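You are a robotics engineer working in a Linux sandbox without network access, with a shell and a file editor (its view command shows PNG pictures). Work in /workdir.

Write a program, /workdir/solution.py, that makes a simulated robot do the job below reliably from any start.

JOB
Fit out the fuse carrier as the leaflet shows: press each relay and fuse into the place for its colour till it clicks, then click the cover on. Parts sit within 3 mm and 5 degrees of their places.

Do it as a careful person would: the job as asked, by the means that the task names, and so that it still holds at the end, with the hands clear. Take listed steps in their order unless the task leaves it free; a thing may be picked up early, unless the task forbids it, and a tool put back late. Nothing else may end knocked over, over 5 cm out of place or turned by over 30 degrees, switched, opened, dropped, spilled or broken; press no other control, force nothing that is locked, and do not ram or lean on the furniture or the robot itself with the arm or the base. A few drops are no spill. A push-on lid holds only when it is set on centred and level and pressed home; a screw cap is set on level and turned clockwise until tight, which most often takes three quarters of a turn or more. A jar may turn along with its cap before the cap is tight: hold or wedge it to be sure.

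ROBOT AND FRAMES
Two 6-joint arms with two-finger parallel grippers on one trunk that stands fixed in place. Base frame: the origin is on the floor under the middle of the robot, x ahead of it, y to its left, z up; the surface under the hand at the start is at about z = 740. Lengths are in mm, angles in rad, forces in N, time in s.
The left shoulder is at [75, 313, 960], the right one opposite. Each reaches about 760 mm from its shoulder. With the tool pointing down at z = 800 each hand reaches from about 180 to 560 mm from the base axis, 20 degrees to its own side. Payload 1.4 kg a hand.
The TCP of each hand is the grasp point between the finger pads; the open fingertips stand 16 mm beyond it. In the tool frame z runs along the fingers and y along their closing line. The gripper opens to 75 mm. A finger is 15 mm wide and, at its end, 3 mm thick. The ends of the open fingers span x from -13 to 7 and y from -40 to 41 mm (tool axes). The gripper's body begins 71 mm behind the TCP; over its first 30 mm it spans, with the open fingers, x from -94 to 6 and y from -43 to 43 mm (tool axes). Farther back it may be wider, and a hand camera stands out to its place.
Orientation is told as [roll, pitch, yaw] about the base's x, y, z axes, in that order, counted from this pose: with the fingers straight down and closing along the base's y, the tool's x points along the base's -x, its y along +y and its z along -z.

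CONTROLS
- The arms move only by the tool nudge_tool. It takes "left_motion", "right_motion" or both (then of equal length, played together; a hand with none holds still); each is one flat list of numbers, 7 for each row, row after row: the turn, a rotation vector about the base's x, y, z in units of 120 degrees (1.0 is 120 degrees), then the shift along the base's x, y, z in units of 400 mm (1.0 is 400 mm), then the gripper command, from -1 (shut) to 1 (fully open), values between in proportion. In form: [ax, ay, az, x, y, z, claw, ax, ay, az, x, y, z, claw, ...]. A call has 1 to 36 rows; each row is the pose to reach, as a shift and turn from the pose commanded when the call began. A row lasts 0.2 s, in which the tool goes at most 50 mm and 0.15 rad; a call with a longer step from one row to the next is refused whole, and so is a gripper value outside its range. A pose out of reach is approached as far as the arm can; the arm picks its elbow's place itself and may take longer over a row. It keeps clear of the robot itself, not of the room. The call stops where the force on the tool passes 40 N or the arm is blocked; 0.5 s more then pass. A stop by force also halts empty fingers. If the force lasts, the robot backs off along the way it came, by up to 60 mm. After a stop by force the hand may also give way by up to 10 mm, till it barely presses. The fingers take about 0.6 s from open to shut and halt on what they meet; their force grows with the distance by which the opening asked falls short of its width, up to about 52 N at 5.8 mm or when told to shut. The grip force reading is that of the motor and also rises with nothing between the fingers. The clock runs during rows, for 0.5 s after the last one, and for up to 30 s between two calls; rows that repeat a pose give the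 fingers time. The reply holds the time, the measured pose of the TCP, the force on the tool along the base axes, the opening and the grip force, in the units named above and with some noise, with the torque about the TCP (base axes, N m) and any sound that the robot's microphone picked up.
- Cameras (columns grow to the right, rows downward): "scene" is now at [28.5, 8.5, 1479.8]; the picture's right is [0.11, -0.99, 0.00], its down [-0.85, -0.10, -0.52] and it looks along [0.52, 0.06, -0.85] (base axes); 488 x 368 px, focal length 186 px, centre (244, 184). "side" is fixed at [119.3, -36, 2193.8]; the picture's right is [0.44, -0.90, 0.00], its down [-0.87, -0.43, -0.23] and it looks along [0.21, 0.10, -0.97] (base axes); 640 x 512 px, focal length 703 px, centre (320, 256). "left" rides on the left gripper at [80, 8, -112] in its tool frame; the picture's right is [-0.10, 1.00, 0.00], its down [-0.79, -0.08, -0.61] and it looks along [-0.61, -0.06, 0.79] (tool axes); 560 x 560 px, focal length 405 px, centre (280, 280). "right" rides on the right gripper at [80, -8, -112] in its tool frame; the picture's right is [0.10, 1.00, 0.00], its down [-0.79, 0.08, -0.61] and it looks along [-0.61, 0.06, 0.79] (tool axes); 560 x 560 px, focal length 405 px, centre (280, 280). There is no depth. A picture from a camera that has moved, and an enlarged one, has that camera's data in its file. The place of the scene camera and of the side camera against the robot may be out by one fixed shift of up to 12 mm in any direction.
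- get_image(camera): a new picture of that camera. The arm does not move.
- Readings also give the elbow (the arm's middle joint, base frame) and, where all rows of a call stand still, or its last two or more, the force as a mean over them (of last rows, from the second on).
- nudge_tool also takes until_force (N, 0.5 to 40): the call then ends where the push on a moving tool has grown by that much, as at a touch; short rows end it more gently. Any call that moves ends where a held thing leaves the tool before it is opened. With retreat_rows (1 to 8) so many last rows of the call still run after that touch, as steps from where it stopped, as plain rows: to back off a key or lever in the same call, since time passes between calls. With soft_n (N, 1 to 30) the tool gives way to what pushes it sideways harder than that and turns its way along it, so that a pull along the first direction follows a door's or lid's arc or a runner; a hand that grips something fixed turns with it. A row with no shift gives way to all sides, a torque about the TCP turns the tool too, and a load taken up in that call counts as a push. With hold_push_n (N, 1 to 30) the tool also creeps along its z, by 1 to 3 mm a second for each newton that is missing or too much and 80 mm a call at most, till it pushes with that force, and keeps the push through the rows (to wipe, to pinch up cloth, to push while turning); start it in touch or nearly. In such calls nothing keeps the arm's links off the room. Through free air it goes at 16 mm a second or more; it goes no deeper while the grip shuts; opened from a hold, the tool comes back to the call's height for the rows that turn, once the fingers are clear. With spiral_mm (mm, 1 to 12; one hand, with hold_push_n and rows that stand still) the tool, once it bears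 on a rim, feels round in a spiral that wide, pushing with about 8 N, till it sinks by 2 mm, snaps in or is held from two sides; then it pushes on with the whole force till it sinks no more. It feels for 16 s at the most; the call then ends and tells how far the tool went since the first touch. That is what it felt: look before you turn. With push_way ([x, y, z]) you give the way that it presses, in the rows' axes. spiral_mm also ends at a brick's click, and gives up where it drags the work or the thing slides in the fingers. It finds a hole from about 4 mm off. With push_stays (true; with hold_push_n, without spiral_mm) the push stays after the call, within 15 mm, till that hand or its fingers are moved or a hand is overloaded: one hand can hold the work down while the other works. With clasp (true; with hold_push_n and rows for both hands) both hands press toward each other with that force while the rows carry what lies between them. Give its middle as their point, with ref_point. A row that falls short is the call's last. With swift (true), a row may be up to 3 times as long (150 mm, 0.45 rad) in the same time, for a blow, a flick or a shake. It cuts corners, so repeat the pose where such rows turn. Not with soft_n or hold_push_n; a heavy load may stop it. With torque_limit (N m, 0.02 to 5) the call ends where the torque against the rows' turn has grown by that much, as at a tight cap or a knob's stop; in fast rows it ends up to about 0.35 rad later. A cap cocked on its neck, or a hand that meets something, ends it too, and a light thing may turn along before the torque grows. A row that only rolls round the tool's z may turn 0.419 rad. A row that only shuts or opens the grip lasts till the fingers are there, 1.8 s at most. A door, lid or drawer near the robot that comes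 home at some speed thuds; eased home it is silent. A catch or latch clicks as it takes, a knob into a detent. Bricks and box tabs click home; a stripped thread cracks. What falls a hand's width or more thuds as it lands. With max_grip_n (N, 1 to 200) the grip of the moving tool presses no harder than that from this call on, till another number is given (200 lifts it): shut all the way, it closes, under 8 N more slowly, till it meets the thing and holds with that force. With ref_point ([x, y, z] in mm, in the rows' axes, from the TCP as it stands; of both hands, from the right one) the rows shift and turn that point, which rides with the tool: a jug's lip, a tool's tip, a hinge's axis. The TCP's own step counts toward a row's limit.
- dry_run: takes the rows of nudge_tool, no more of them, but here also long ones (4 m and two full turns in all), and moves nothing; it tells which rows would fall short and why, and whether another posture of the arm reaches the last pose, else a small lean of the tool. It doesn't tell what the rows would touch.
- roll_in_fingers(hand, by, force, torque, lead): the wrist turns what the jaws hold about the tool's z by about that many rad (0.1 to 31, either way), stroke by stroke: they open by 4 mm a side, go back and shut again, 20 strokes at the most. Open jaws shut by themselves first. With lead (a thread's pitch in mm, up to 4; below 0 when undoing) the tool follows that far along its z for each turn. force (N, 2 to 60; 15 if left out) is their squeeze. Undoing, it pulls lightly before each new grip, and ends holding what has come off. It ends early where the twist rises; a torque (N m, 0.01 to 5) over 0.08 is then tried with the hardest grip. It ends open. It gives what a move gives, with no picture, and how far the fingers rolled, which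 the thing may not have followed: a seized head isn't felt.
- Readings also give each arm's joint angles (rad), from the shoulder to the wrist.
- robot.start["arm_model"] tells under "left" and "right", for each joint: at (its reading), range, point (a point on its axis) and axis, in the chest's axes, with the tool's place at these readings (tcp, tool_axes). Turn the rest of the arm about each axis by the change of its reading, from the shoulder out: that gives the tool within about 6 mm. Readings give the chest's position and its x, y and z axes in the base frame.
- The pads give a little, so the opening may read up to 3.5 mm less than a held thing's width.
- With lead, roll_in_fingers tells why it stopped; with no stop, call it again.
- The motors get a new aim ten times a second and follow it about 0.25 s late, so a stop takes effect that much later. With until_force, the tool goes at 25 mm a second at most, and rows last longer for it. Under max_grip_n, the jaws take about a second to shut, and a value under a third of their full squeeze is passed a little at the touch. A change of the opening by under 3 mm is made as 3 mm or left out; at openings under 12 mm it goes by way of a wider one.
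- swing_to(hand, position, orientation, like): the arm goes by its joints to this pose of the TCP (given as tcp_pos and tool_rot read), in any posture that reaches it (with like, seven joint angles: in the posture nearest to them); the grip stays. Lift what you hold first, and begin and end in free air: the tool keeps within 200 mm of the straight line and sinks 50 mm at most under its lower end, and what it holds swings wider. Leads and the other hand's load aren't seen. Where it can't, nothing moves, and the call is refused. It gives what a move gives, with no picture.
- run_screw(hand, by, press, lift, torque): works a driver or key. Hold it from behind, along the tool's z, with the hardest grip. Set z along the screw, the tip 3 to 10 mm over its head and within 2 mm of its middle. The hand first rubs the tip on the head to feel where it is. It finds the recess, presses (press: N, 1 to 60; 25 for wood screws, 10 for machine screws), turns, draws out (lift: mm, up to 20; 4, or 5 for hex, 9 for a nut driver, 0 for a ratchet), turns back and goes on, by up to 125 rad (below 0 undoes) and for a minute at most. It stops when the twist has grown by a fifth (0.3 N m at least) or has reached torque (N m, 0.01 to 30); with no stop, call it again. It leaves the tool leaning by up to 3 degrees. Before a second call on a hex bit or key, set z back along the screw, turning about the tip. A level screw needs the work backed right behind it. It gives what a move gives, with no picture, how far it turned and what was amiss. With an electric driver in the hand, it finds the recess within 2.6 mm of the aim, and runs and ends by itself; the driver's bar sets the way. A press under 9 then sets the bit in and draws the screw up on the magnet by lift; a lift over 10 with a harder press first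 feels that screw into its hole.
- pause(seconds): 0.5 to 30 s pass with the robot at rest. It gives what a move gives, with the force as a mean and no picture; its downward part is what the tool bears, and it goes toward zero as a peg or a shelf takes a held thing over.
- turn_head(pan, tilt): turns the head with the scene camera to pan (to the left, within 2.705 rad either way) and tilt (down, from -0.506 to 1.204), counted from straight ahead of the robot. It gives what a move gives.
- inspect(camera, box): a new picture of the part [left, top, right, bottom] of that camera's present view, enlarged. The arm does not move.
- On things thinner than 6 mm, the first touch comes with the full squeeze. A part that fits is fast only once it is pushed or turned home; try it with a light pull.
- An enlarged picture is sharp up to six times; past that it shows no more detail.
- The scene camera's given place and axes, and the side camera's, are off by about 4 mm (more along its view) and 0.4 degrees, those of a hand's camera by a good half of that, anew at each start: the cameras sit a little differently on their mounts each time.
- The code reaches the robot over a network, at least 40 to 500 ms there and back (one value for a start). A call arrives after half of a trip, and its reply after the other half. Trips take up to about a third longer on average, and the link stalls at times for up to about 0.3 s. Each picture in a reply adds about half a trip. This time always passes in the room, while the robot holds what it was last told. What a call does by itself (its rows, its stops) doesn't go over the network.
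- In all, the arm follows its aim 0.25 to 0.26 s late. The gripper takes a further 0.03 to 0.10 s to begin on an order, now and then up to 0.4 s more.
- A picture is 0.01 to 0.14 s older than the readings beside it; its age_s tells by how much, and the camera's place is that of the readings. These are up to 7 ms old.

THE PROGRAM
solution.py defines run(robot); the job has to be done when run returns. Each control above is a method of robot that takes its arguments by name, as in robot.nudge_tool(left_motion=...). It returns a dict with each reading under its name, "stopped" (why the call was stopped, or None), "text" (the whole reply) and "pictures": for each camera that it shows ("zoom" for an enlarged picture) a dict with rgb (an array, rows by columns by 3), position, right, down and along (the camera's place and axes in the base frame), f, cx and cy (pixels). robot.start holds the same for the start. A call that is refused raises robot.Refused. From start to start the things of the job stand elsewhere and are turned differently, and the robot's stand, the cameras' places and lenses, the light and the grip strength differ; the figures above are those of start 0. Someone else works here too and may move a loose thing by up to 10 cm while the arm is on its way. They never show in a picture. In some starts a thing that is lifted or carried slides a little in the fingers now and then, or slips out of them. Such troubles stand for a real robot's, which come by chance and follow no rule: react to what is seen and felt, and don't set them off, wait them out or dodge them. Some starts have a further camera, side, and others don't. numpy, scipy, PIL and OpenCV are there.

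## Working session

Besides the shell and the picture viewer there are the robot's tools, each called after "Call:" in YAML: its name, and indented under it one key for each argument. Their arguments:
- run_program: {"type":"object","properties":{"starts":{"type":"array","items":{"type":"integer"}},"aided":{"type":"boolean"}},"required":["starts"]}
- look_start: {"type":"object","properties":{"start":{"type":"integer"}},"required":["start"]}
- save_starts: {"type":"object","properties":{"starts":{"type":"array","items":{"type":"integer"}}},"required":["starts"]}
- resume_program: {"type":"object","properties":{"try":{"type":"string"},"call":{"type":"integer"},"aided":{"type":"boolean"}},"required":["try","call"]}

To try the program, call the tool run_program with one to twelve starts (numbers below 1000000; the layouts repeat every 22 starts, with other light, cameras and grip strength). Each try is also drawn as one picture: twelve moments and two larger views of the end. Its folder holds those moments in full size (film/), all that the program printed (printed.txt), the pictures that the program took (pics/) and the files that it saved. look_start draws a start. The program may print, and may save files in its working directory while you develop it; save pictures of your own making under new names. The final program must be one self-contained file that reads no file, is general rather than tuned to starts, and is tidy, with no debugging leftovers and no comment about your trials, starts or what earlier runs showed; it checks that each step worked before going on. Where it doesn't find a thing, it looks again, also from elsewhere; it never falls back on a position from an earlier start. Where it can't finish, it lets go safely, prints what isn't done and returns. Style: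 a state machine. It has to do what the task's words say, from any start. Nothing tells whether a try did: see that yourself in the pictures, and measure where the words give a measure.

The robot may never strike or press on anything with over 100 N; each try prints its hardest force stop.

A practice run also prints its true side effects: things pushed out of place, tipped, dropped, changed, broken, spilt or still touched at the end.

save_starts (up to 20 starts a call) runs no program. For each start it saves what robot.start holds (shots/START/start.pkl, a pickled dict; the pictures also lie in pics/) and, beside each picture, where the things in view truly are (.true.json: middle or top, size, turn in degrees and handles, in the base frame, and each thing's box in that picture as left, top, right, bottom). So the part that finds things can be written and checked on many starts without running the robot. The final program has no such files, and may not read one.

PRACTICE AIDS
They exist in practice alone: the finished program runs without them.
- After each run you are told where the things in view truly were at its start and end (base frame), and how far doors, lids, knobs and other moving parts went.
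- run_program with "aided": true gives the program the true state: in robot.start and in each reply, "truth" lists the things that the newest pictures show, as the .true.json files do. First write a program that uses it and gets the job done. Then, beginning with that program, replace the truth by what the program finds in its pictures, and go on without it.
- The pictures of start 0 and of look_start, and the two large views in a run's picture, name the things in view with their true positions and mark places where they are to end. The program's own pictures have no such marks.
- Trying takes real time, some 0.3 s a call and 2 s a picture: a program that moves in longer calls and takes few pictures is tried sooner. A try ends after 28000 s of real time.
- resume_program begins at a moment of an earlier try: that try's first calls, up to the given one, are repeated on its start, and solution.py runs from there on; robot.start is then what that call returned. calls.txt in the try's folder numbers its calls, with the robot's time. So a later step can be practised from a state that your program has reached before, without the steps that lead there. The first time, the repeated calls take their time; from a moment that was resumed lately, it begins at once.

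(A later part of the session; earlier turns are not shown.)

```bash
            seen = fit_carrier(view, match_carrier(view, self.scene.carrier, 12), spread, blockers)
        if seen is None:
            raise Setback("the hand's camera doesn't make out the carrier")
        return seen

    def check_hold(self, arm):
        """See that the hand still holds its part, and measure how it sits in the fingers."""
        shape = arm.part.shape
        if not -5.0 < arm.width - arm.spread < 2.5:
            arm.part = arm.hold = None
            raise Setback("the part isn't in the fingers")
        view = self.look_at(arm, shape, arm.tool @ arm.hold, 8)
        tool = arm.tool
        patch = Patch(view, place(tool @ arm.hold, shape.middle), shape.radius + 8, arm.part.colour, self.blockers(arm.name), 220)
        spread = spread_of((3, 0.5, 3), (0.012, 0.05, 0.012), tool)
        fit = patch.refine(shape, tool @ arm.hold, spread, 2.0)
        if fit.support < 0.6:
            slides = [shift((x, 0, z + 8)) @ turn(1, angle * DEG) @ shift(-8 * EZ)
                      for x, z, angle in itertools.product((-3, 0, 3), (-3, 0, 3, 6), (-20, -10, 0, 10, 20))]
            starts = sorted((tool @ slide @ arm.hold for slide in slides), key=lambda f: -patch.judge(shape, f, 1.0).score)
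            fit = max([fit] + [patch.refine(shape, start, spread, 2.0) for start in starts[:6]], key=lambda f: f.score)
        trace("  hold", arm.name, arm.width, fit.support, fit.fill, fit.shown, offset_between(arm.hold, inverse(tool) @ fit.frame) / [1, 1, 1, DEG, DEG, DEG])
        if fit.support < 0.3:
            raise Setback("the held part isn't made out")
        arm.hold = inverse(tool) @ fit.frame

    def close_on(self, arm, thing, frame):
        """Shut the fingers on a thing at this pose, which centres and squares it between them."""
        hold = inverse(arm.tool) @ frame
        self.rig.set_opening(arm, 0.0)
        face = hold[:3, np.abs(hold[1, :3]).argmax()]
        middle = place(hold, thing.shape.middle)
        square = from_twist(np.r_[0, 0, 0, np.cross(face * np.sign(face[1]), EY)])
        arm.part, arm.hold = thing, shift(middle * (1, 0, 1)) @ square @ shift(-middle) @ hold
        if not -5.0 < arm.width - arm.spread < 2.5:
            arm.part = arm.hold = None
            raise Setback(f"the fingers shut to {arm.width:.0f} mm")

    def settle(self, arm, tool, tolerance, axis, tries=4):
        """Glide to a pose till the tool is within a tolerance of it, across an axis."""
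        for _ in range(tries):
            self.glide(arm, tool)
            miss = place(arm.tool, FINGERTIP) - place(tool, FINGERTIP)
            trace("  settle", miss)
            if length(np.cross(miss, axis)) < tolerance and abs(miss @ axis) < 2.5 * tolerance:
                break

    def push_home(self, arm, tool, point):
        """Push straight down, harder each time, till the part clicks."""
        for force in PUSHES:
            clicks = self.rig.clicks
            stopped = self.rig.push(arm, tool, point, force)
            trace("  push", force, self.rig.clicks - clicks, offset_between(tool, arm.tool) / [1, 1, 1, DEG, DEG, DEG], arm.force)
            self.socket.clicked |= self.rig.clicks > clicks
            if self.socket.clicked or stopped:
                break

    # The states

    def find_carrier(self):
        rig = self.rig
        for arm in rig.arms:
            self.park(arm)
        rig.turn_head(*next(self.head_poses))
        rig.balance_on_table([rig.picture("scene")], TABLE_HEIGHT, [])
        for guess in carrier_guesses(rig.look("scene", corners((250, 800), (-480, 480), TABLE_HEIGHT)), TABLE_HEIGHT):
            view = rig.look("scene", place(guess, corners((-175, 175), (-105, 105), 0)))
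            for half_turn in HALF_TURNS:
                seen = fit_carrier(view, match_carrier(view, guess @ half_turn, 40), spread_of(20, 0.02))
                if seen is not None:
                    self.scene = Scene(shift((*seen[:2, 3], TABLE_HEIGHT + CARRIER_HEIGHT)) @ turn(2, heading(seen[:3, 0])))
                    self.planner = Planner(rig, self.scene)
                    self.align_head()
                    self.survey()
                    return State.CALIBRATE
        raise Setback("the carrier isn't in sight")

    def calibrate(self):
        rig, scene = self.rig, self.scene
        calibration = Calibration(rig.arms, scene.carrier)
        for arm in rig.arms:
            rig.set_opening(arm, FULL_OPENING)
            views, postures, sightings = [], [], calibration.sightings[arm.name]

            def liking(joints, sights):
                if len(sightings) < 2:
                    return -3 * sights[:, 2] - abs(joints[:, 5] - (0.7, -0.7, 0.0)[len(views) % 3])
                return cdist(joints * (1, 1, 1, 1, 1.5, 0.7), np.array(postures) * (1, 1, 1, 1, 1.5, 0.7)).min(1) - 1.5 * sights[:, 2]

            while len(sightings) < 12:
                joints = self.planner.vantage(arm, calibration.carrier[:3, 3], (300, 380) if len(sightings) < 2 else (190, 300), liking)
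                if joints is None or len(views) > 24:
                    raise Setback("too few views of the carrier")
                self.travel(arm, joints)
                view = rig.look(arm.name)
                views.append(view)
                postures.append(joints)
                guess = match_carrier(view, calibration.carrier, 60 if len(sightings) < 3 else 20)
                seen = fit_carrier(view, guess, spread_of(30, 0.2))
                if seen is not None:
                    calibration.add(arm, view, seen)
                    calibration.solve()
            tips = find_fingertips([view.rgb for view in views], views[0], arm.drawn_mount, arm.width)
            if tips is not None:
                trace("tips", place(arm.drawn_mount, tips), place(arm.mount, tips))
                calibration.fingertips[arm.name] = tips
            rig.balance_on_table(views[3:], scene.table, scene.solids())
            self.park(arm)
        calibration.solve()
        trace("calibrated", calibration.carrier[:3, 3], [(a.errors[0] / DEG, a.errors[3, :3]) for a in rig.arms])
        self.calibration = calibration  # DEV
        scene.carrier_moved(calibration.carrier)
        self.align_head()
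        self.calibrated = True
        return State.READ_LEAFLET

    def read_leaflet(self):
        scene = self.scene
        for leaflet in scene.all_of(LEAFLET):
            view = self.rig.look("scene", place(leaflet.frame @ PLAN_ON_LEAFLET, 1.5 * PLAN.corners))
            if colours := read_plan(view, leaflet.frame):
                scene.sockets = [Socket(f"K{k + 1}", RELAY, colours[k], shift(spot), 0) for k, spot in enumerate(RELAY_PLACES)]
                scene.sockets += [Socket(f"F{k + 1}", FUSE, colours[len(RELAY_PLACES) + k], shift(spot), 1 + k // 4)
                                  for k, spot in enumerate(FUSE_PLACES)]
                scene.sockets.append(Socket("cover", COVER, "dark", shift(COVER_SEAT * EZ), 3))
                return State.CHOOSE
        self.rig.turn_head(*next(self.head_poses))
        self.align_head()
        self.survey()
        raise Setback("the leaflet can't be read")

    def choose(self):
        """Take the next empty place in the leaflet's order, and the thing for it that is easiest to get."""
        scene = self.scene
        empty = [socket for socket in scene.sockets if not socket.filled]
        if not empty:
            return State.FINISH
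        self.survey()
        self.socket = socket = min(empty, key=lambda s: (s.step, s.setbacks // 4))
        things = scene.all_of(socket.shape, socket.colour)
        if not things:
            return State.SEARCH
        steps = self.planner.steps_to_go(socket)
        self.thing = min(things, key=lambda t: min(self.planner.pick(t, steps)[1], 9) + t.setbacks - 4 * t.support)
        return State.APPROACH

    def search(self):
        """Look with the hands' cameras where the head can't see."""
        scene, socket = self.scene, self.socket
        spots = list(place(scene.carrier, [(-90, 85, -35), (90, 85, -35), (0, 0, 0), (-170, 0, -35), (170, 0, -35)]))
        spots += [thing.middle + 40 * EX for thing in scene.things if thing.shape in RACKS + [COVER]]
        spots += list(corners((220, 420, 620), (-550, -200, 200, 550), scene.table))
        for spot in spots:
            arm = min(self.rig.arms, key=lambda a: length(spot - a.base))
            self.park(self.rig.other(arm))
            joints = self.planner.vantage(arm, spot, (240, 380), lambda _, sights: -4 * sights[:, 2])
            if joints is not None:
                self.travel(arm, joints)
                scene.dismissed.clear()
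                scene.discover(self.rig.look(arm.name), self.blockers(arm.name))
                if things := scene.all_of(socket.shape, socket.colour):
                    self.thing = things[0]
                    return State.APPROACH
        raise Setback(f"no {socket.colour} {socket.shape.name} is to be seen")

    def approach(self):
        """Bring a hand up to the thing and look at it from there, till plan and sight agree."""
        thing, scene, planner = self.thing, self.scene, self.planner
        steps = planner.steps_to_go(self.socket)
        for _ in range(4):
            self.reach = reach = planner.pick(thing, steps)[0] or planner.drag(thing, steps)
            if reach is None:
                raise Setback("the thing is out of reach")
            arm, tool = reach.arm, thing.frame @ reach.grip
            trace("  reach", arm.name, thing.colour, thing.middle, reach.opening, Grips(thing.shape, reach.grip[None]).angle / DEG)
            self.park(self.rig.other(arm))
            arm.opening = reach.opening
            self.travel(arm, arm.joints_for(backed(tool)))
            view = self.look_at(arm, thing.shape, thing.frame, 22)
            fit = scene.examine(view, thing, self.blockers(arm.name))
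            if fit is None:
                scene.things.remove(thing)
                scene.dismissed.clear()
                raise Setback("the thing isn't where it was")
            self.seen = min(fit.frame @ HALF_TURNS, key=lambda frame: length(offset_between(thing.frame, frame)[3:]))
            change = offset_between(tool, self.seen @ reach.grip)
            trace("  seen", fit.support, fit.fill, fit.shown, change / [1, 1, 1, DEG, DEG, DEG], place(self.seen, thing.shape.corners)[:, 2].min() - scene.table)
            thing.frame = scene.settled(thing.shape, self.seen, view.eye)
            if length(change[:3]) < 7 and length(change[3:]) < 8 * DEG and joint_room(arm.joints_for(self.seen @ reach.grip)) > -0.06:
                return State.GRASP if reach.opening else State.DRAG
        raise Setback("the thing's pose stays unclear")

    def drag(self):
        arm, thing = self.reach.arm, self.thing
        start = self.seen @ self.reach.grip
        move = (self.reach.frame - thing.frame)[:3, 3] * (1, 1, 0)
        self.glide(arm, raised(start, 8))
        self.glide(arm, raised(start, -1), free=False)
        self.glide(arm, raised(shift(move) @ start, -1), free=False, pace=5.0, force=3.0)
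        self.glide(arm, raised(arm.tool, STANDOFF))
        thing.frame = shift(move) @ thing.frame
        self.socket.setbacks += 0.5
        return State.CHOOSE

    def grasp(self):
        arm, thing = self.reach.arm, self.thing
        tool = self.seen @ self.reach.grip
        self.settle(arm, backed(tool, 12 if thing.shape is FUSE else 20), 1.2, tool[:3, 2])
        self.glide(arm, tool, free=False)
        for _ in range(2):
            if (tool - arm.tool)[:3, 3] @ tool[:3, 2] > 1.2:
                self.glide(arm, backed(tool, -1.0), free=False)
        trace("  at grasp", offset_between(tool, arm.tool) / [1, 1, 1, DEG, DEG, DEG], arm.force)
        self.close_on(arm, thing, self.seen)
        self.scene.things.remove(thing)
        self.glide(arm, raised(backed(arm.tool, 5), 30))
        return State.DECIDE

    def decide(self):
        """With a thing in the hand: seat it, pass it to the other hand, or lay it down for a better grip."""
        arm, planner, socket = self.holder, self.planner, self.socket
        self.check_hold(arm)
        held, grips = Grips(socket.shape, inverse(arm.hold)[None]), GRIPS[socket.shape]
        (cost,), (seat,) = planner.seatings(arm, held, socket)
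        trace("  held", held.axis, held.angle / DEG, held.bite, place(held.tools[0], FINGERTIP), cost)
        if np.isfinite(cost):
            self.reach = Reach(arm, held.tools[0], 0.0, seat)
            return State.SET_IN
        if held.from_side[0] and socket.shape is not COVER:
            own, wanted = (planner.seatings(a, grips, socket)[0] for a in (arm, self.rig.other(arm)))
            if np.isinf(np.minimum(own, wanted)[grips.axis != held.axis[0]]).all():
                wanted = np.where(abs(grips.angle + 0.15) < 0.3, 1 - grips.bite, np.inf)   # to stand it on the table
            self.reach = planner.handover(arm, wanted)
            if self.reach:
                return State.HAND_OVER
        return State.PUT_DOWN

    def hand_over(self):
        giver, reach = self.holder, self.reach
        taker, part = reach.arm, giver.part
        self.park(taker)
        self.travel(giver, giver.joints_for(reach.frame @ inverse(giver.hold)))
        taker.opening = reach.opening
        self.travel(taker, taker.joints_for(backed(reach.frame @ reach.grip)))
        planned = giver.hold
        self.check_hold(giver)
        slide = offset_between(planned, giver.hold)
        if length(slide[:3]) > 4 or length(slide[3:]) > 8 * DEG:
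            raise Setback("the part has slid in the fingers")
        frame = giver.tool @ giver.hold
        for distance in (19, 0):
            view = self.look_at(taker, part.shape, frame, 12)
            patch = Patch(view, place(frame, part.shape.middle), part.shape.radius + 12, part.colour, self.blockers(taker.name))
            spread = spread_of(3, 0.015)
            fit = max(patch.refine(part.shape, frame, spread, 4), patch.search(part.shape, [frame], spread, level=False), key=lambda f: f.score)
            trace("  taker sees", fit.support, fit.fill, fit.shown, offset_between(frame, fit.frame) / [1, 1, 1, DEG, DEG, DEG])
            if fit.support < 0.35 or length((fit.frame - frame)[:3, 3]) > 12:
                raise Setback("the taking hand doesn't make out the part")
            frame = fit.frame
            tool = frame @ reach.grip
            self.settle(taker, backed(tool, distance), 1.2, tool[:3, 2], 3)
        self.close_on(taker, part, frame)
        self.let_go(giver)
        self.glide(giver, backed(giver.tool, 45))
        self.park(giver)
        return State.DECIDE

    def put_down(self):
        arm = self.holder
        thing = self.thing = arm.part
        frame = self.planner.put_down(arm, self.planner.steps_to_go(self.socket))
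        self.park(self.rig.other(arm))
        self.travel(arm, arm.joints_for(raised(frame @ inverse(arm.hold), STANDOFF)))
        self.glide(arm, raised(frame @ inverse(arm.hold), 10))
        self.glide(arm, raised(frame @ inverse(arm.hold), -3), free=False, pace=3.0)
        trace("  laid", offset_between(frame, arm.tool @ arm.hold) / [1, 1, 1, DEG, DEG, DEG], frame[:3, 3])
        thing.frame = frame
        self.let_go(arm, 6.0)
        self.scene.things.append(thing)
        self.glide(arm, backed(arm.tool))
        self.socket.setbacks += 0.5
        return State.APPROACH

    def set_in(self):
        """Bring the part over its place by sight and lower it till its blades or rim are in."""
        arm, shape = self.holder, self.socket.shape
        entry = -COVER_SEAT if shape is COVER else -shape.corners[:, 2].min()
        self.park(self.rig.other(arm))
        tool = self.scene.carrier @ self.reach.frame @ inverse(arm.hold)
        self.travel(arm, arm.joints_for(raised(tool, entry + (45 if shape is COVER else 36))))
        self.glide(arm, raised(tool, entry + 12))
        self.socket.clicked = False
        for attempt in range(5):
            self.check_hold(arm)
            self.seen = self.sight_carrier(arm) @ self.reach.frame
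            tool = self.seen @ inverse(arm.hold)
            self.settle(arm, raised(tool, entry + 4), 0.7, EZ)
            clicks = self.rig.clicks
            self.glide(arm, raised(tool, entry - 8), free=False, pace=2.0)
            self.socket.clicked = self.rig.clicks > clicks
            depth = entry - (arm.tool - tool)[2, 3]
            trace("  lowered", attempt, depth, offset_between(tool, arm.tool) / [1, 1, 1, DEG, DEG, DEG], arm.force)
            if depth > 2.0:
                return State.PRESS
            self.glide(arm, raised(tool, entry + 8))
        raise Setback("the part doesn't go in")

    def press(self):
        arm = self.holder
        self.push_home(arm, self.seen @ inverse(arm.hold), self.seen[:3, 3])
        self.let_go(arm, 4.0)
        self.glide(arm, backed(arm.tool))
        return State.CHECK

    def check(self):
        """See how the part sits in its place."""
        arm, socket, scene = self.reach.arm, self.socket, self.scene
        shape = socket.shape
        carrier = self.sight_carrier(arm)
        seat = carrier @ socket.seat
        view = self.look_at(arm, shape, seat, 14)
        others = [solid.at(carrier @ inverse(scene.carrier)) for solid in scene.solids(opaque=True)]
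        patch = Patch(view, place(seat, shape.middle), shape.radius + 14, socket.colour, self.blockers(arm.name) + others)
        fit = max((patch.refine(shape, raised(seat, height), spread_of((0.5, 0.5, 3), 0.04), 2.0) for height in (0, 3, 6, 9)),
                  key=lambda f: f.score)
        miss = offset_between(seat, fit.frame)
        trace("  sits", socket.name, socket.clicked, fit.support, fit.fill, fit.shown, miss / [1, 1, 1, DEG, DEG, DEG])
        if fit.support < 0.35:
            raise Setback("the part isn't in its place")
        if length(miss[:3]) < 2 and length(miss[3:]) < 4 * DEG and socket.clicked:
            socket.filled = True
            return State.CHOOSE
        self.seen = fit.frame
        return State.PRESS_AGAIN

    def press_again(self):
        """Press a part that stands in its place, but not home, with the shut fingertips."""
        socket = self.socket
        socket.setbacks += 1
        if socket.setbacks > MOST_SETBACKS:
            return State.FINISH
        thing = Thing(socket.shape, socket.colour, self.seen)
        self.reach = reach = self.planner.touch(thing, [self.seen], self.scene.obstacles())
        if reach is None:
            raise Setback("the part's top is out of reach")
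        arm, tool = reach.arm, self.seen @ reach.grip
        self.park(self.rig.other(arm))
        arm.opening = 0.0
        self.travel(arm, arm.joints_for(raised(tool, STANDOFF)))
        self.settle(arm, raised(tool, 5), 1.0, EZ)
        self.glide(arm, raised(tool, -2), free=False, pace=2.0)
        socket.clicked = False
        self.push_home(arm, tool, thing.middle)
        self.glide(arm, raised(tool, 20))
        self.rig.set_opening(arm, 50.0)
        return State.CHECK

    def recover(self):
        """After a setback: get the hands clear, and go on from what is then found."""
        if self.socket:
            self.socket.setbacks += 1
        else:
            self.early_setbacks += 1
        if self.thing:
            self.thing.setbacks += 1
        if (self.socket.setbacks if self.socket else 3 * self.early_setbacks) > MOST_SETBACKS:
            return State.FINISH
        if not self.calibrated:
            return State.FIND_CARRIER
        for arm in self.rig.arms:
            if arm.part and (self.rig.other(arm).part or arm.width < arm.spread - 5):
                self.let_go(arm)
            if not arm.part and self.planner.room(arm, arm.joints, arm.width, self.scene.obstacles() + self.rig.other(arm).solids()) < 25:
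                self.rig.set_opening(arm, min(max(arm.opening, arm.width + 8), FULL_OPENING))
                self.glide(arm, backed(arm.tool))
        if self.holder:
            return State.DECIDE if self.thing.setbacks % 3 else State.PUT_DOWN
        return State.CHOOSE if self.scene.sockets else State.READ_LEAFLET

    def finish(self):
        if self.holder:
            self.put_down()
        for arm in self.rig.arms:
            self.park(arm)
        return State.END


def run(robot):
    Job(robot).run()
E
python3 - <<'E'
import sys; sys.path.insert(0,'/workdir/dev')
from rep import *
redef('def solids(self, joints','''
    def solids(self, joints=None, loaded=False):
        """The bulk of the hand, of the arm's links and, if asked for, of what it holds."""
        joints = self.joints if joints is None else joints
        frames = link_frames(self.base, joints + self.misreading(joints, self.drift))
        load = self.part.shape.solids(frames[-1] @ self.hold) if loaded and self.part else []
        return self.hand.solids(self.spread, frames[-1]) + [link.at(f) for link, f in zip(LINKS, frames[1:])] + load

    @property
    def spread(self):
        """How far apart the pads are; on a held thing the opening reads less than that."""
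        if self.part is None:
            return self.width
        return (self.part.shape.high - self.part.shape.low)[np.abs(self.hold[1, :3]).argmax()]
''')
rep("OTHER_FINGER = ","LINK_SKINS = [skin(link, 60) for link in LINKS[1:]]\nOTHER_FINGER = ")
redef('def follow(','''
    def follow(self, arm, path, free=True, strain=0.0):
        """Go along a joint path, leading each joint by its lag. In free air the lag is learnt."""
        path = np.atleast_2d(path)
        steps = np.diff(np.vstack([arm.joints, path]), axis=0)
        ways = list(itertools.accumulate(steps / 0.0012, lambda way, step: np.clip(way + step, -1, 1), initial=0))[1:]
        stopped = self.send(arm, path + arm.lag.expected(np.array(ways)) + strain)
        arm.lag.unsettle(min(np.abs(steps).max(1).sum() + 0.03, 1))
        if free and not stopped:
            noise = length(np.linalg.pinv(arm.levers()) * AIM_SCATTER) + 0.02 * np.minimum(np.abs(steps[-1]), 0.2)
            arm.lag.learn(ways[-1], arm.aim - arm.joints, noise)
        return stopped
''')
redef('def glide(self, arm, tool, pace','''
    def glide(self, arm, tool, pace=8.0, free=True, force=0.0):
        """Move the tool in a straight line, `pace` mm a row, bearing down with a force, and ease it to rest."""
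        start = arm.tool_at(arm.joints)
        offset = offset_between(start, tool)
        span = max(length(offset[:3]), 150 * length(offset[3:]), 1.0)
        left = [0.0, 0.4]
        while left[-1] < span:
            left.append(left[-1] + min(left[-1] + 0.2, pace))
        tools = moved(start, (1 - np.array(left[-2::-1]) / span)[:, None] * offset)
        path = arm.joints_for(tools)
        strain = [arm.strain(joints, place(at, FINGERTIP), force) for joints, at in zip(path, tools)] if force else 0.0
        return self.follow(arm, path, free, strain)

    def push(self, arm, tool, point, force):
        """From a touch, push straight down through a point toward a pose of the tool, and ease off again."""
        goal = arm.joints_for(tool) + arm.lag.expected(0)
        shares = np.r_[np.linspace(0.1, 1, 10), 1, 1, 1, 0.7, 0.4, 0.2, 0.05, 0]
        return self.send(arm, goal + np.outer(shares, arm.strain(arm.joints, point, force)))
''')
redef('def levers(','''
    def levers(self):
        return jacobian(self.base, self.joints + self.misreading(self.joints), self.tool[:3, 3])

    def strain(self, joints, point, force):
        """How far the soft joints must be aimed past a posture to push straight down at a point."""
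        return -force * jacobian(self.base, joints + self.misreading(joints), point)[2] / STIFFNESS
''')
rep('''        rows, last = [], arm.aim
        for aim in aims:''','''        rows, last = [], arm.aim
        for aim in np.clip(aims, JOINT_LOW - (0, 0, 0.08, 0.01, 0, 0.02), JOINT_HIGH + (0, 0, 0, 0.01, 0, 0.02)):''')
rep('''def slide(self, shape, frames):
        """Slide each pose over the picture on its level; gives the poses where they fit best, best first."""''','''def slide(self, shape, frames, level):
        """Slide each pose over the picture, on its level or at its distance; gives the best places, best first."""''')
rep('''            moved_to = view.on_level(view.pixels(middle) + corner - (columns.min(), rows.min()), middle[2])
''','''            pixel = view.pixels(middle) + corner - (columns.min(), rows.min())
            moved_to = view.on_level(pixel, middle[2]) if level else view.eye + view.rays(pixel) * length(middle - view.eye)
''')
redef('def search(self, shape','''
    def search(self, shape, frames, spread, level=True):
        """The best fit that can be reached from any of these poses."""
        coarse = Patch(*self.source, self.blockers, pixels=40)
        fits = [self.refine(shape, frame, spread, 2.5 * coarse.grain) for frame in coarse.slide(shape, frames, level)[:8]]
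        return max(fits, key=lambda fit: fit.score)
''')
rep('''def judge(self, shape, frame):
        slack = max(0.3, ''','''def judge(self, shape, frame, slack=0.3):
        slack = max(slack, ''')
rep('''                    thing.frame = self.settled(thing.shape, fit.frame, view.eye)
        smooth =''','''                    thing.frame = self.settled(thing.shape, fit.frame, view.eye)
        self.discover(view, blockers)

    def examine(self, view, thing, blockers):
        """The fit of a known thing in a close view, however it lies there now; None if it has gone."""
        fit = self.refit(view, thing, blockers)
        if fit.support < 0.7 or fit.shown < 0.7:
            _, other = self.identify(view, view.pixels(thing.middle), [thing.shape], thing.colour, blockers, thing)
            fit = other if other.score > fit.score + 3 else fit
        trace("  examined", fit.score, fit.support, fit.fill, fit.shown)
        return fit if fit.support > 0.4 and fit.support + fit.fill > 0.75 and fit.shown > 0.2 else None

    def discover(self, view, blockers):
        """Find the things in a view that aren't known yet."""
        smooth =''')
rep("corners((-150, 135), (-390, 390), (860, 905))","corners((-150, 150), (-400, 400), (860, 902))")
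rep("good = (fit.support > 0.45 and fit.fill > 0.5 and fit.shown > 0.2","good = (fit.support > 0.48 and fit.fill > 0.5 and fit.shown > 0.2 and fit.score > 30 * fit.shown")
s=open('/workdir/dev/harness.py').read()
s+='''
import traceback as _tb
_run = run
def run(robot):
    job = Job(robot); globals()['JOB'] = job
    try: job.run()
    except Exception:
        trace('CRASH', _tb.format_exc()); raise
    finally:
        if hasattr(job, 'calibration'):
            cal = job.calibration
            _pk.dump((cal.sightings, cal.fingertips, cal.carrier, {a.name: (a.drawn_mount, a.errors) for a in job.rig.arms}), open('cal.pkl', 'wb'))
'''
open('/workdir/dev/harness.py','w').write(s)
E
echo "MOST_SETBACKS, MOST_STATES = 2, 26" > dev/short.py; echo "" > dev/none.py; python3 build.py dev/short.py
cat > dev/t_plan.py <<'E'
import sys; sys.path.insert(0,'/workdir/dev')
from t_survey import *
class R:
    arms=arms
    def other(s,a): return arms[a is arms[0]]
def parkall():
    for a in arms: a.joints=PARKED*(np.sign(a.base[1]),1,1,1,1,1); a.part=a.hold=None
for r in sys.argv[1:]:
    sc,v,bl=survey(r); colours=read_plan(v,sc.all_of(LEAFLET)[0].frame); P=Planner(R(),sc); print(r,len(sc.things))
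    sc.sockets=[Socket(f"K{k+1}",RELAY,colours[k],shift(s),0) for k,s in enumerate(RELAY_PLACES)]+[Socket(f"F{k+1}",FUSE,colours[4+k],shift(s),1) for k,s in enumerate(FUSE_PLACES)]+[Socket("cover",COVER,"dark",shift(COVER_SEAT*EZ),3)]
    for so in sc.sockets:
        t0=time.time(); parkall(); steps=P.steps_to_go(so); ts=sc.all_of(so.shape,so.colour); out=[]; grips=GRIPS[so.shape]
        if not ts: print(so.name,'missing'); continue
        t=min(ts,key=lambda t:P.pick(t,steps)[1]); arm=None
        for it in range(9):
            if arm is None:
                re,c=P.pick(t,steps)
                if re is None:
                    re=P.drag(t,steps); out.append(f'drag {re and (re.frame-t.frame)[:2,3].round()}')
                    if re is None: break
                    t.frame=re.frame; continue
                arm=re.arm; arm.width=re.opening; n=len(P.path(arm,arm.joints_for(backed(t.frame@re.grip)))); arm.part=t; arm.hold=inverse(re.grip); sc.things.remove(t); arm.width=arm.spread; arm.joints=arm.joints_for(raised(t.frame@re.grip,35))
                out.append(f'pick {arm.name[0]} {Grips(t.shape,re.grip[None]).angle[0]/DEG:.0f} c{c:.1f}')
            held=Grips(so.shape,inverse(arm.hold)[None]); (cost,),(seat,)=P.seatings(arm,held,so)
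            if np.isfinite(cost): out.append(f'seat {cost:.1f}'); P.path(arm,arm.joints_for(raised(sc.carrier@seat@held.tools[0],48))); so.filled=True; break
            if held.from_side[0] and so.shape is not COVER:
                own,wanted=(P.seatings(a,grips,so)[0] for a in (arm,R().other(arm)))
                if np.isinf(np.minimum(own,wanted)[grips.axis!=held.axis[0]]).all(): wanted=np.where(abs(grips.angle+.15)<.3,1-grips.bite,np.inf)
                re=P.handover(arm,wanted)
                if re:
                    arm.joints=P.path(arm,arm.joints_for(re.frame@inverse(arm.hold)))[-1]; re.arm.width=re.opening; P.path(re.arm,re.arm.joints_for(backed(re.frame@re.grip)))
                    parkall(); arm=re.arm; arm.part=t; arm.hold=inverse(re.grip); arm.width=arm.spread; arm.joints=arm.joints_for(re.frame@re.grip); out.append(f'hand {Grips(t.shape,re.grip[None]).angle[0]/DEG:.0f} {re.frame[:3,3].round()}'); continue
                elif np.isfinite(wanted[grips.axis!=held.axis[0]]).any(): out.append('NOHAND')
            t.frame=P.put_down(arm,steps); sc.things.append(t); parkall(); arm=None; out.append(f'put {t.frame[:2,3].round()} {t.frame[2,2]:.0f}')
        print(so.name,' | '.join(out),f'{time.time()-t0:.0f}s')
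E
python3 dev/t_plan.py 013_start0 013_start7
```

```text
013_start0 16
K1 pick r 90 c1.3 | hand -15 [ 412. -248.  785.] | seat 0.2 1s
K2 pick r -113 c3.5 | put [264.  47.] 0 | pick r 97 c1.3 | hand -23 [ 348. -172.  814.] | seat 0.3 1s
K3 pick r -98 c3.3 | put [ 349. -110.] 0 | pick r 90 c1.4 | hand -15 [ 400. -165.  790.] | seat 0.3 1s
K4 pick l -128 c4.3 | put [323. -84.] 0 | pick r 97 c1.4 | hand -23 [ 376. -140.  813.] | seat 0.5 1s
F1 pick l 82 c3.6 | put [305. -92.] 0 | pick r 97 c1.5 | hand -15 [ 396. -231.  794.] | seat 0.3 2s
F2 pick l -98 c3.5 | put [258. -67.] 0 | pick r 97 c1.5 | hand -15 [ 360. -152.  810.] | seat 0.3 1s
F3 pick r 112 c1.7 | hand -15 [ 400. -244.  802.] | seat 0.2 1s
F4 pick l -90 c3.4 | put [324.  -1.] 0 | pick r 82 c1.5 | hand -15 [ 396. -218.  791.] | seat 0.4 2s
F5 pick r 82 c1.7 | hand -23 [ 382. -234.  795.] | seat 0.4 1s
F6 pick l 82 c2.2 | hand -30 [319.  48. 883.] | seat 0.6 2s
F7 pick l -113 c3.8 | put [343. -21.] 0 | pick r 82 c1.5 | hand -23 [ 413. -253.  804.] | seat 0.4 1s
F8 pick l -113 c4.0 | put [346. -23.] 0 | pick r 82 c1.5 | hand -23 [ 381. -252.  803.] | seat 0.4 1s
cover pick r -48 c4.1 | put [318. -10.] 1 | pick l -6 c0.3 | seat 0.2 1s
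013_start7 16
K1 pick r 82 c1.4 | hand -23 [ 424. -211.  813.] | seat 0.7 1s
K2 pick r 90 c1.4 | hand -38 [ 409. -249.  823.] | seat 0.8 1s
K3 drag [-43. -25.] | pick r 105 c2.5 | hand -38 [ 417. -201.  830.] | seat 2.2 1s
K4 pick l -90 c5.3 | put [261.  42.] 0 | pick r 90 c3.3 | hand -15 [ 401. -265.  800.] | put [362.  56.] 1 | pick r -30 c0.7 | seat 0.6 2s
F1 pick l 97 c1.6 | hand -30 [323. 121. 816.] | seat 0.7 1s
F2 pick l 75 c2.0 | hand -30 [374.  56. 823.] | seat 0.6 1s
F3 pick r -90 c3.4 | put [354.  -2.] 0 | pick r 97 c1.6 | hand -30 [ 419. -247.  810.] | seat 0.5 1s
F4 pick l -98 c3.5 | put [348.  -3.] 0 | pick l 97 c1.5 | hand -30 [305. 206. 818.] | seat 0.5 1s
F5 pick l 68 c2.6 | hand -23 [332.  69. 841.] | seat 0.6 2s
F6 pick l -98 c3.4 | put [332. -17.] 0 | pick l 97 c1.5 | hand -30 [276. 192. 817.] | seat 0.4 2s
F7 pick l -82 c3.5 | put [348.  -3.] 0 | pick l 97 c1.5 | hand -23 [319. 231. 823.] | seat 0.4 2s
F8 drag [-45.  78.] | pick l -135 c4.6 | put [352. -15.] 0 | pick l 97 c1.6 | hand -23 [272.  97. 825.] | seat 0.4 8s
cover drag [-18.  18.] | pick r -60 c4.6 | put [274.  34.] 1 | pick r -30 c0.8 | seat 1.0 1s
```

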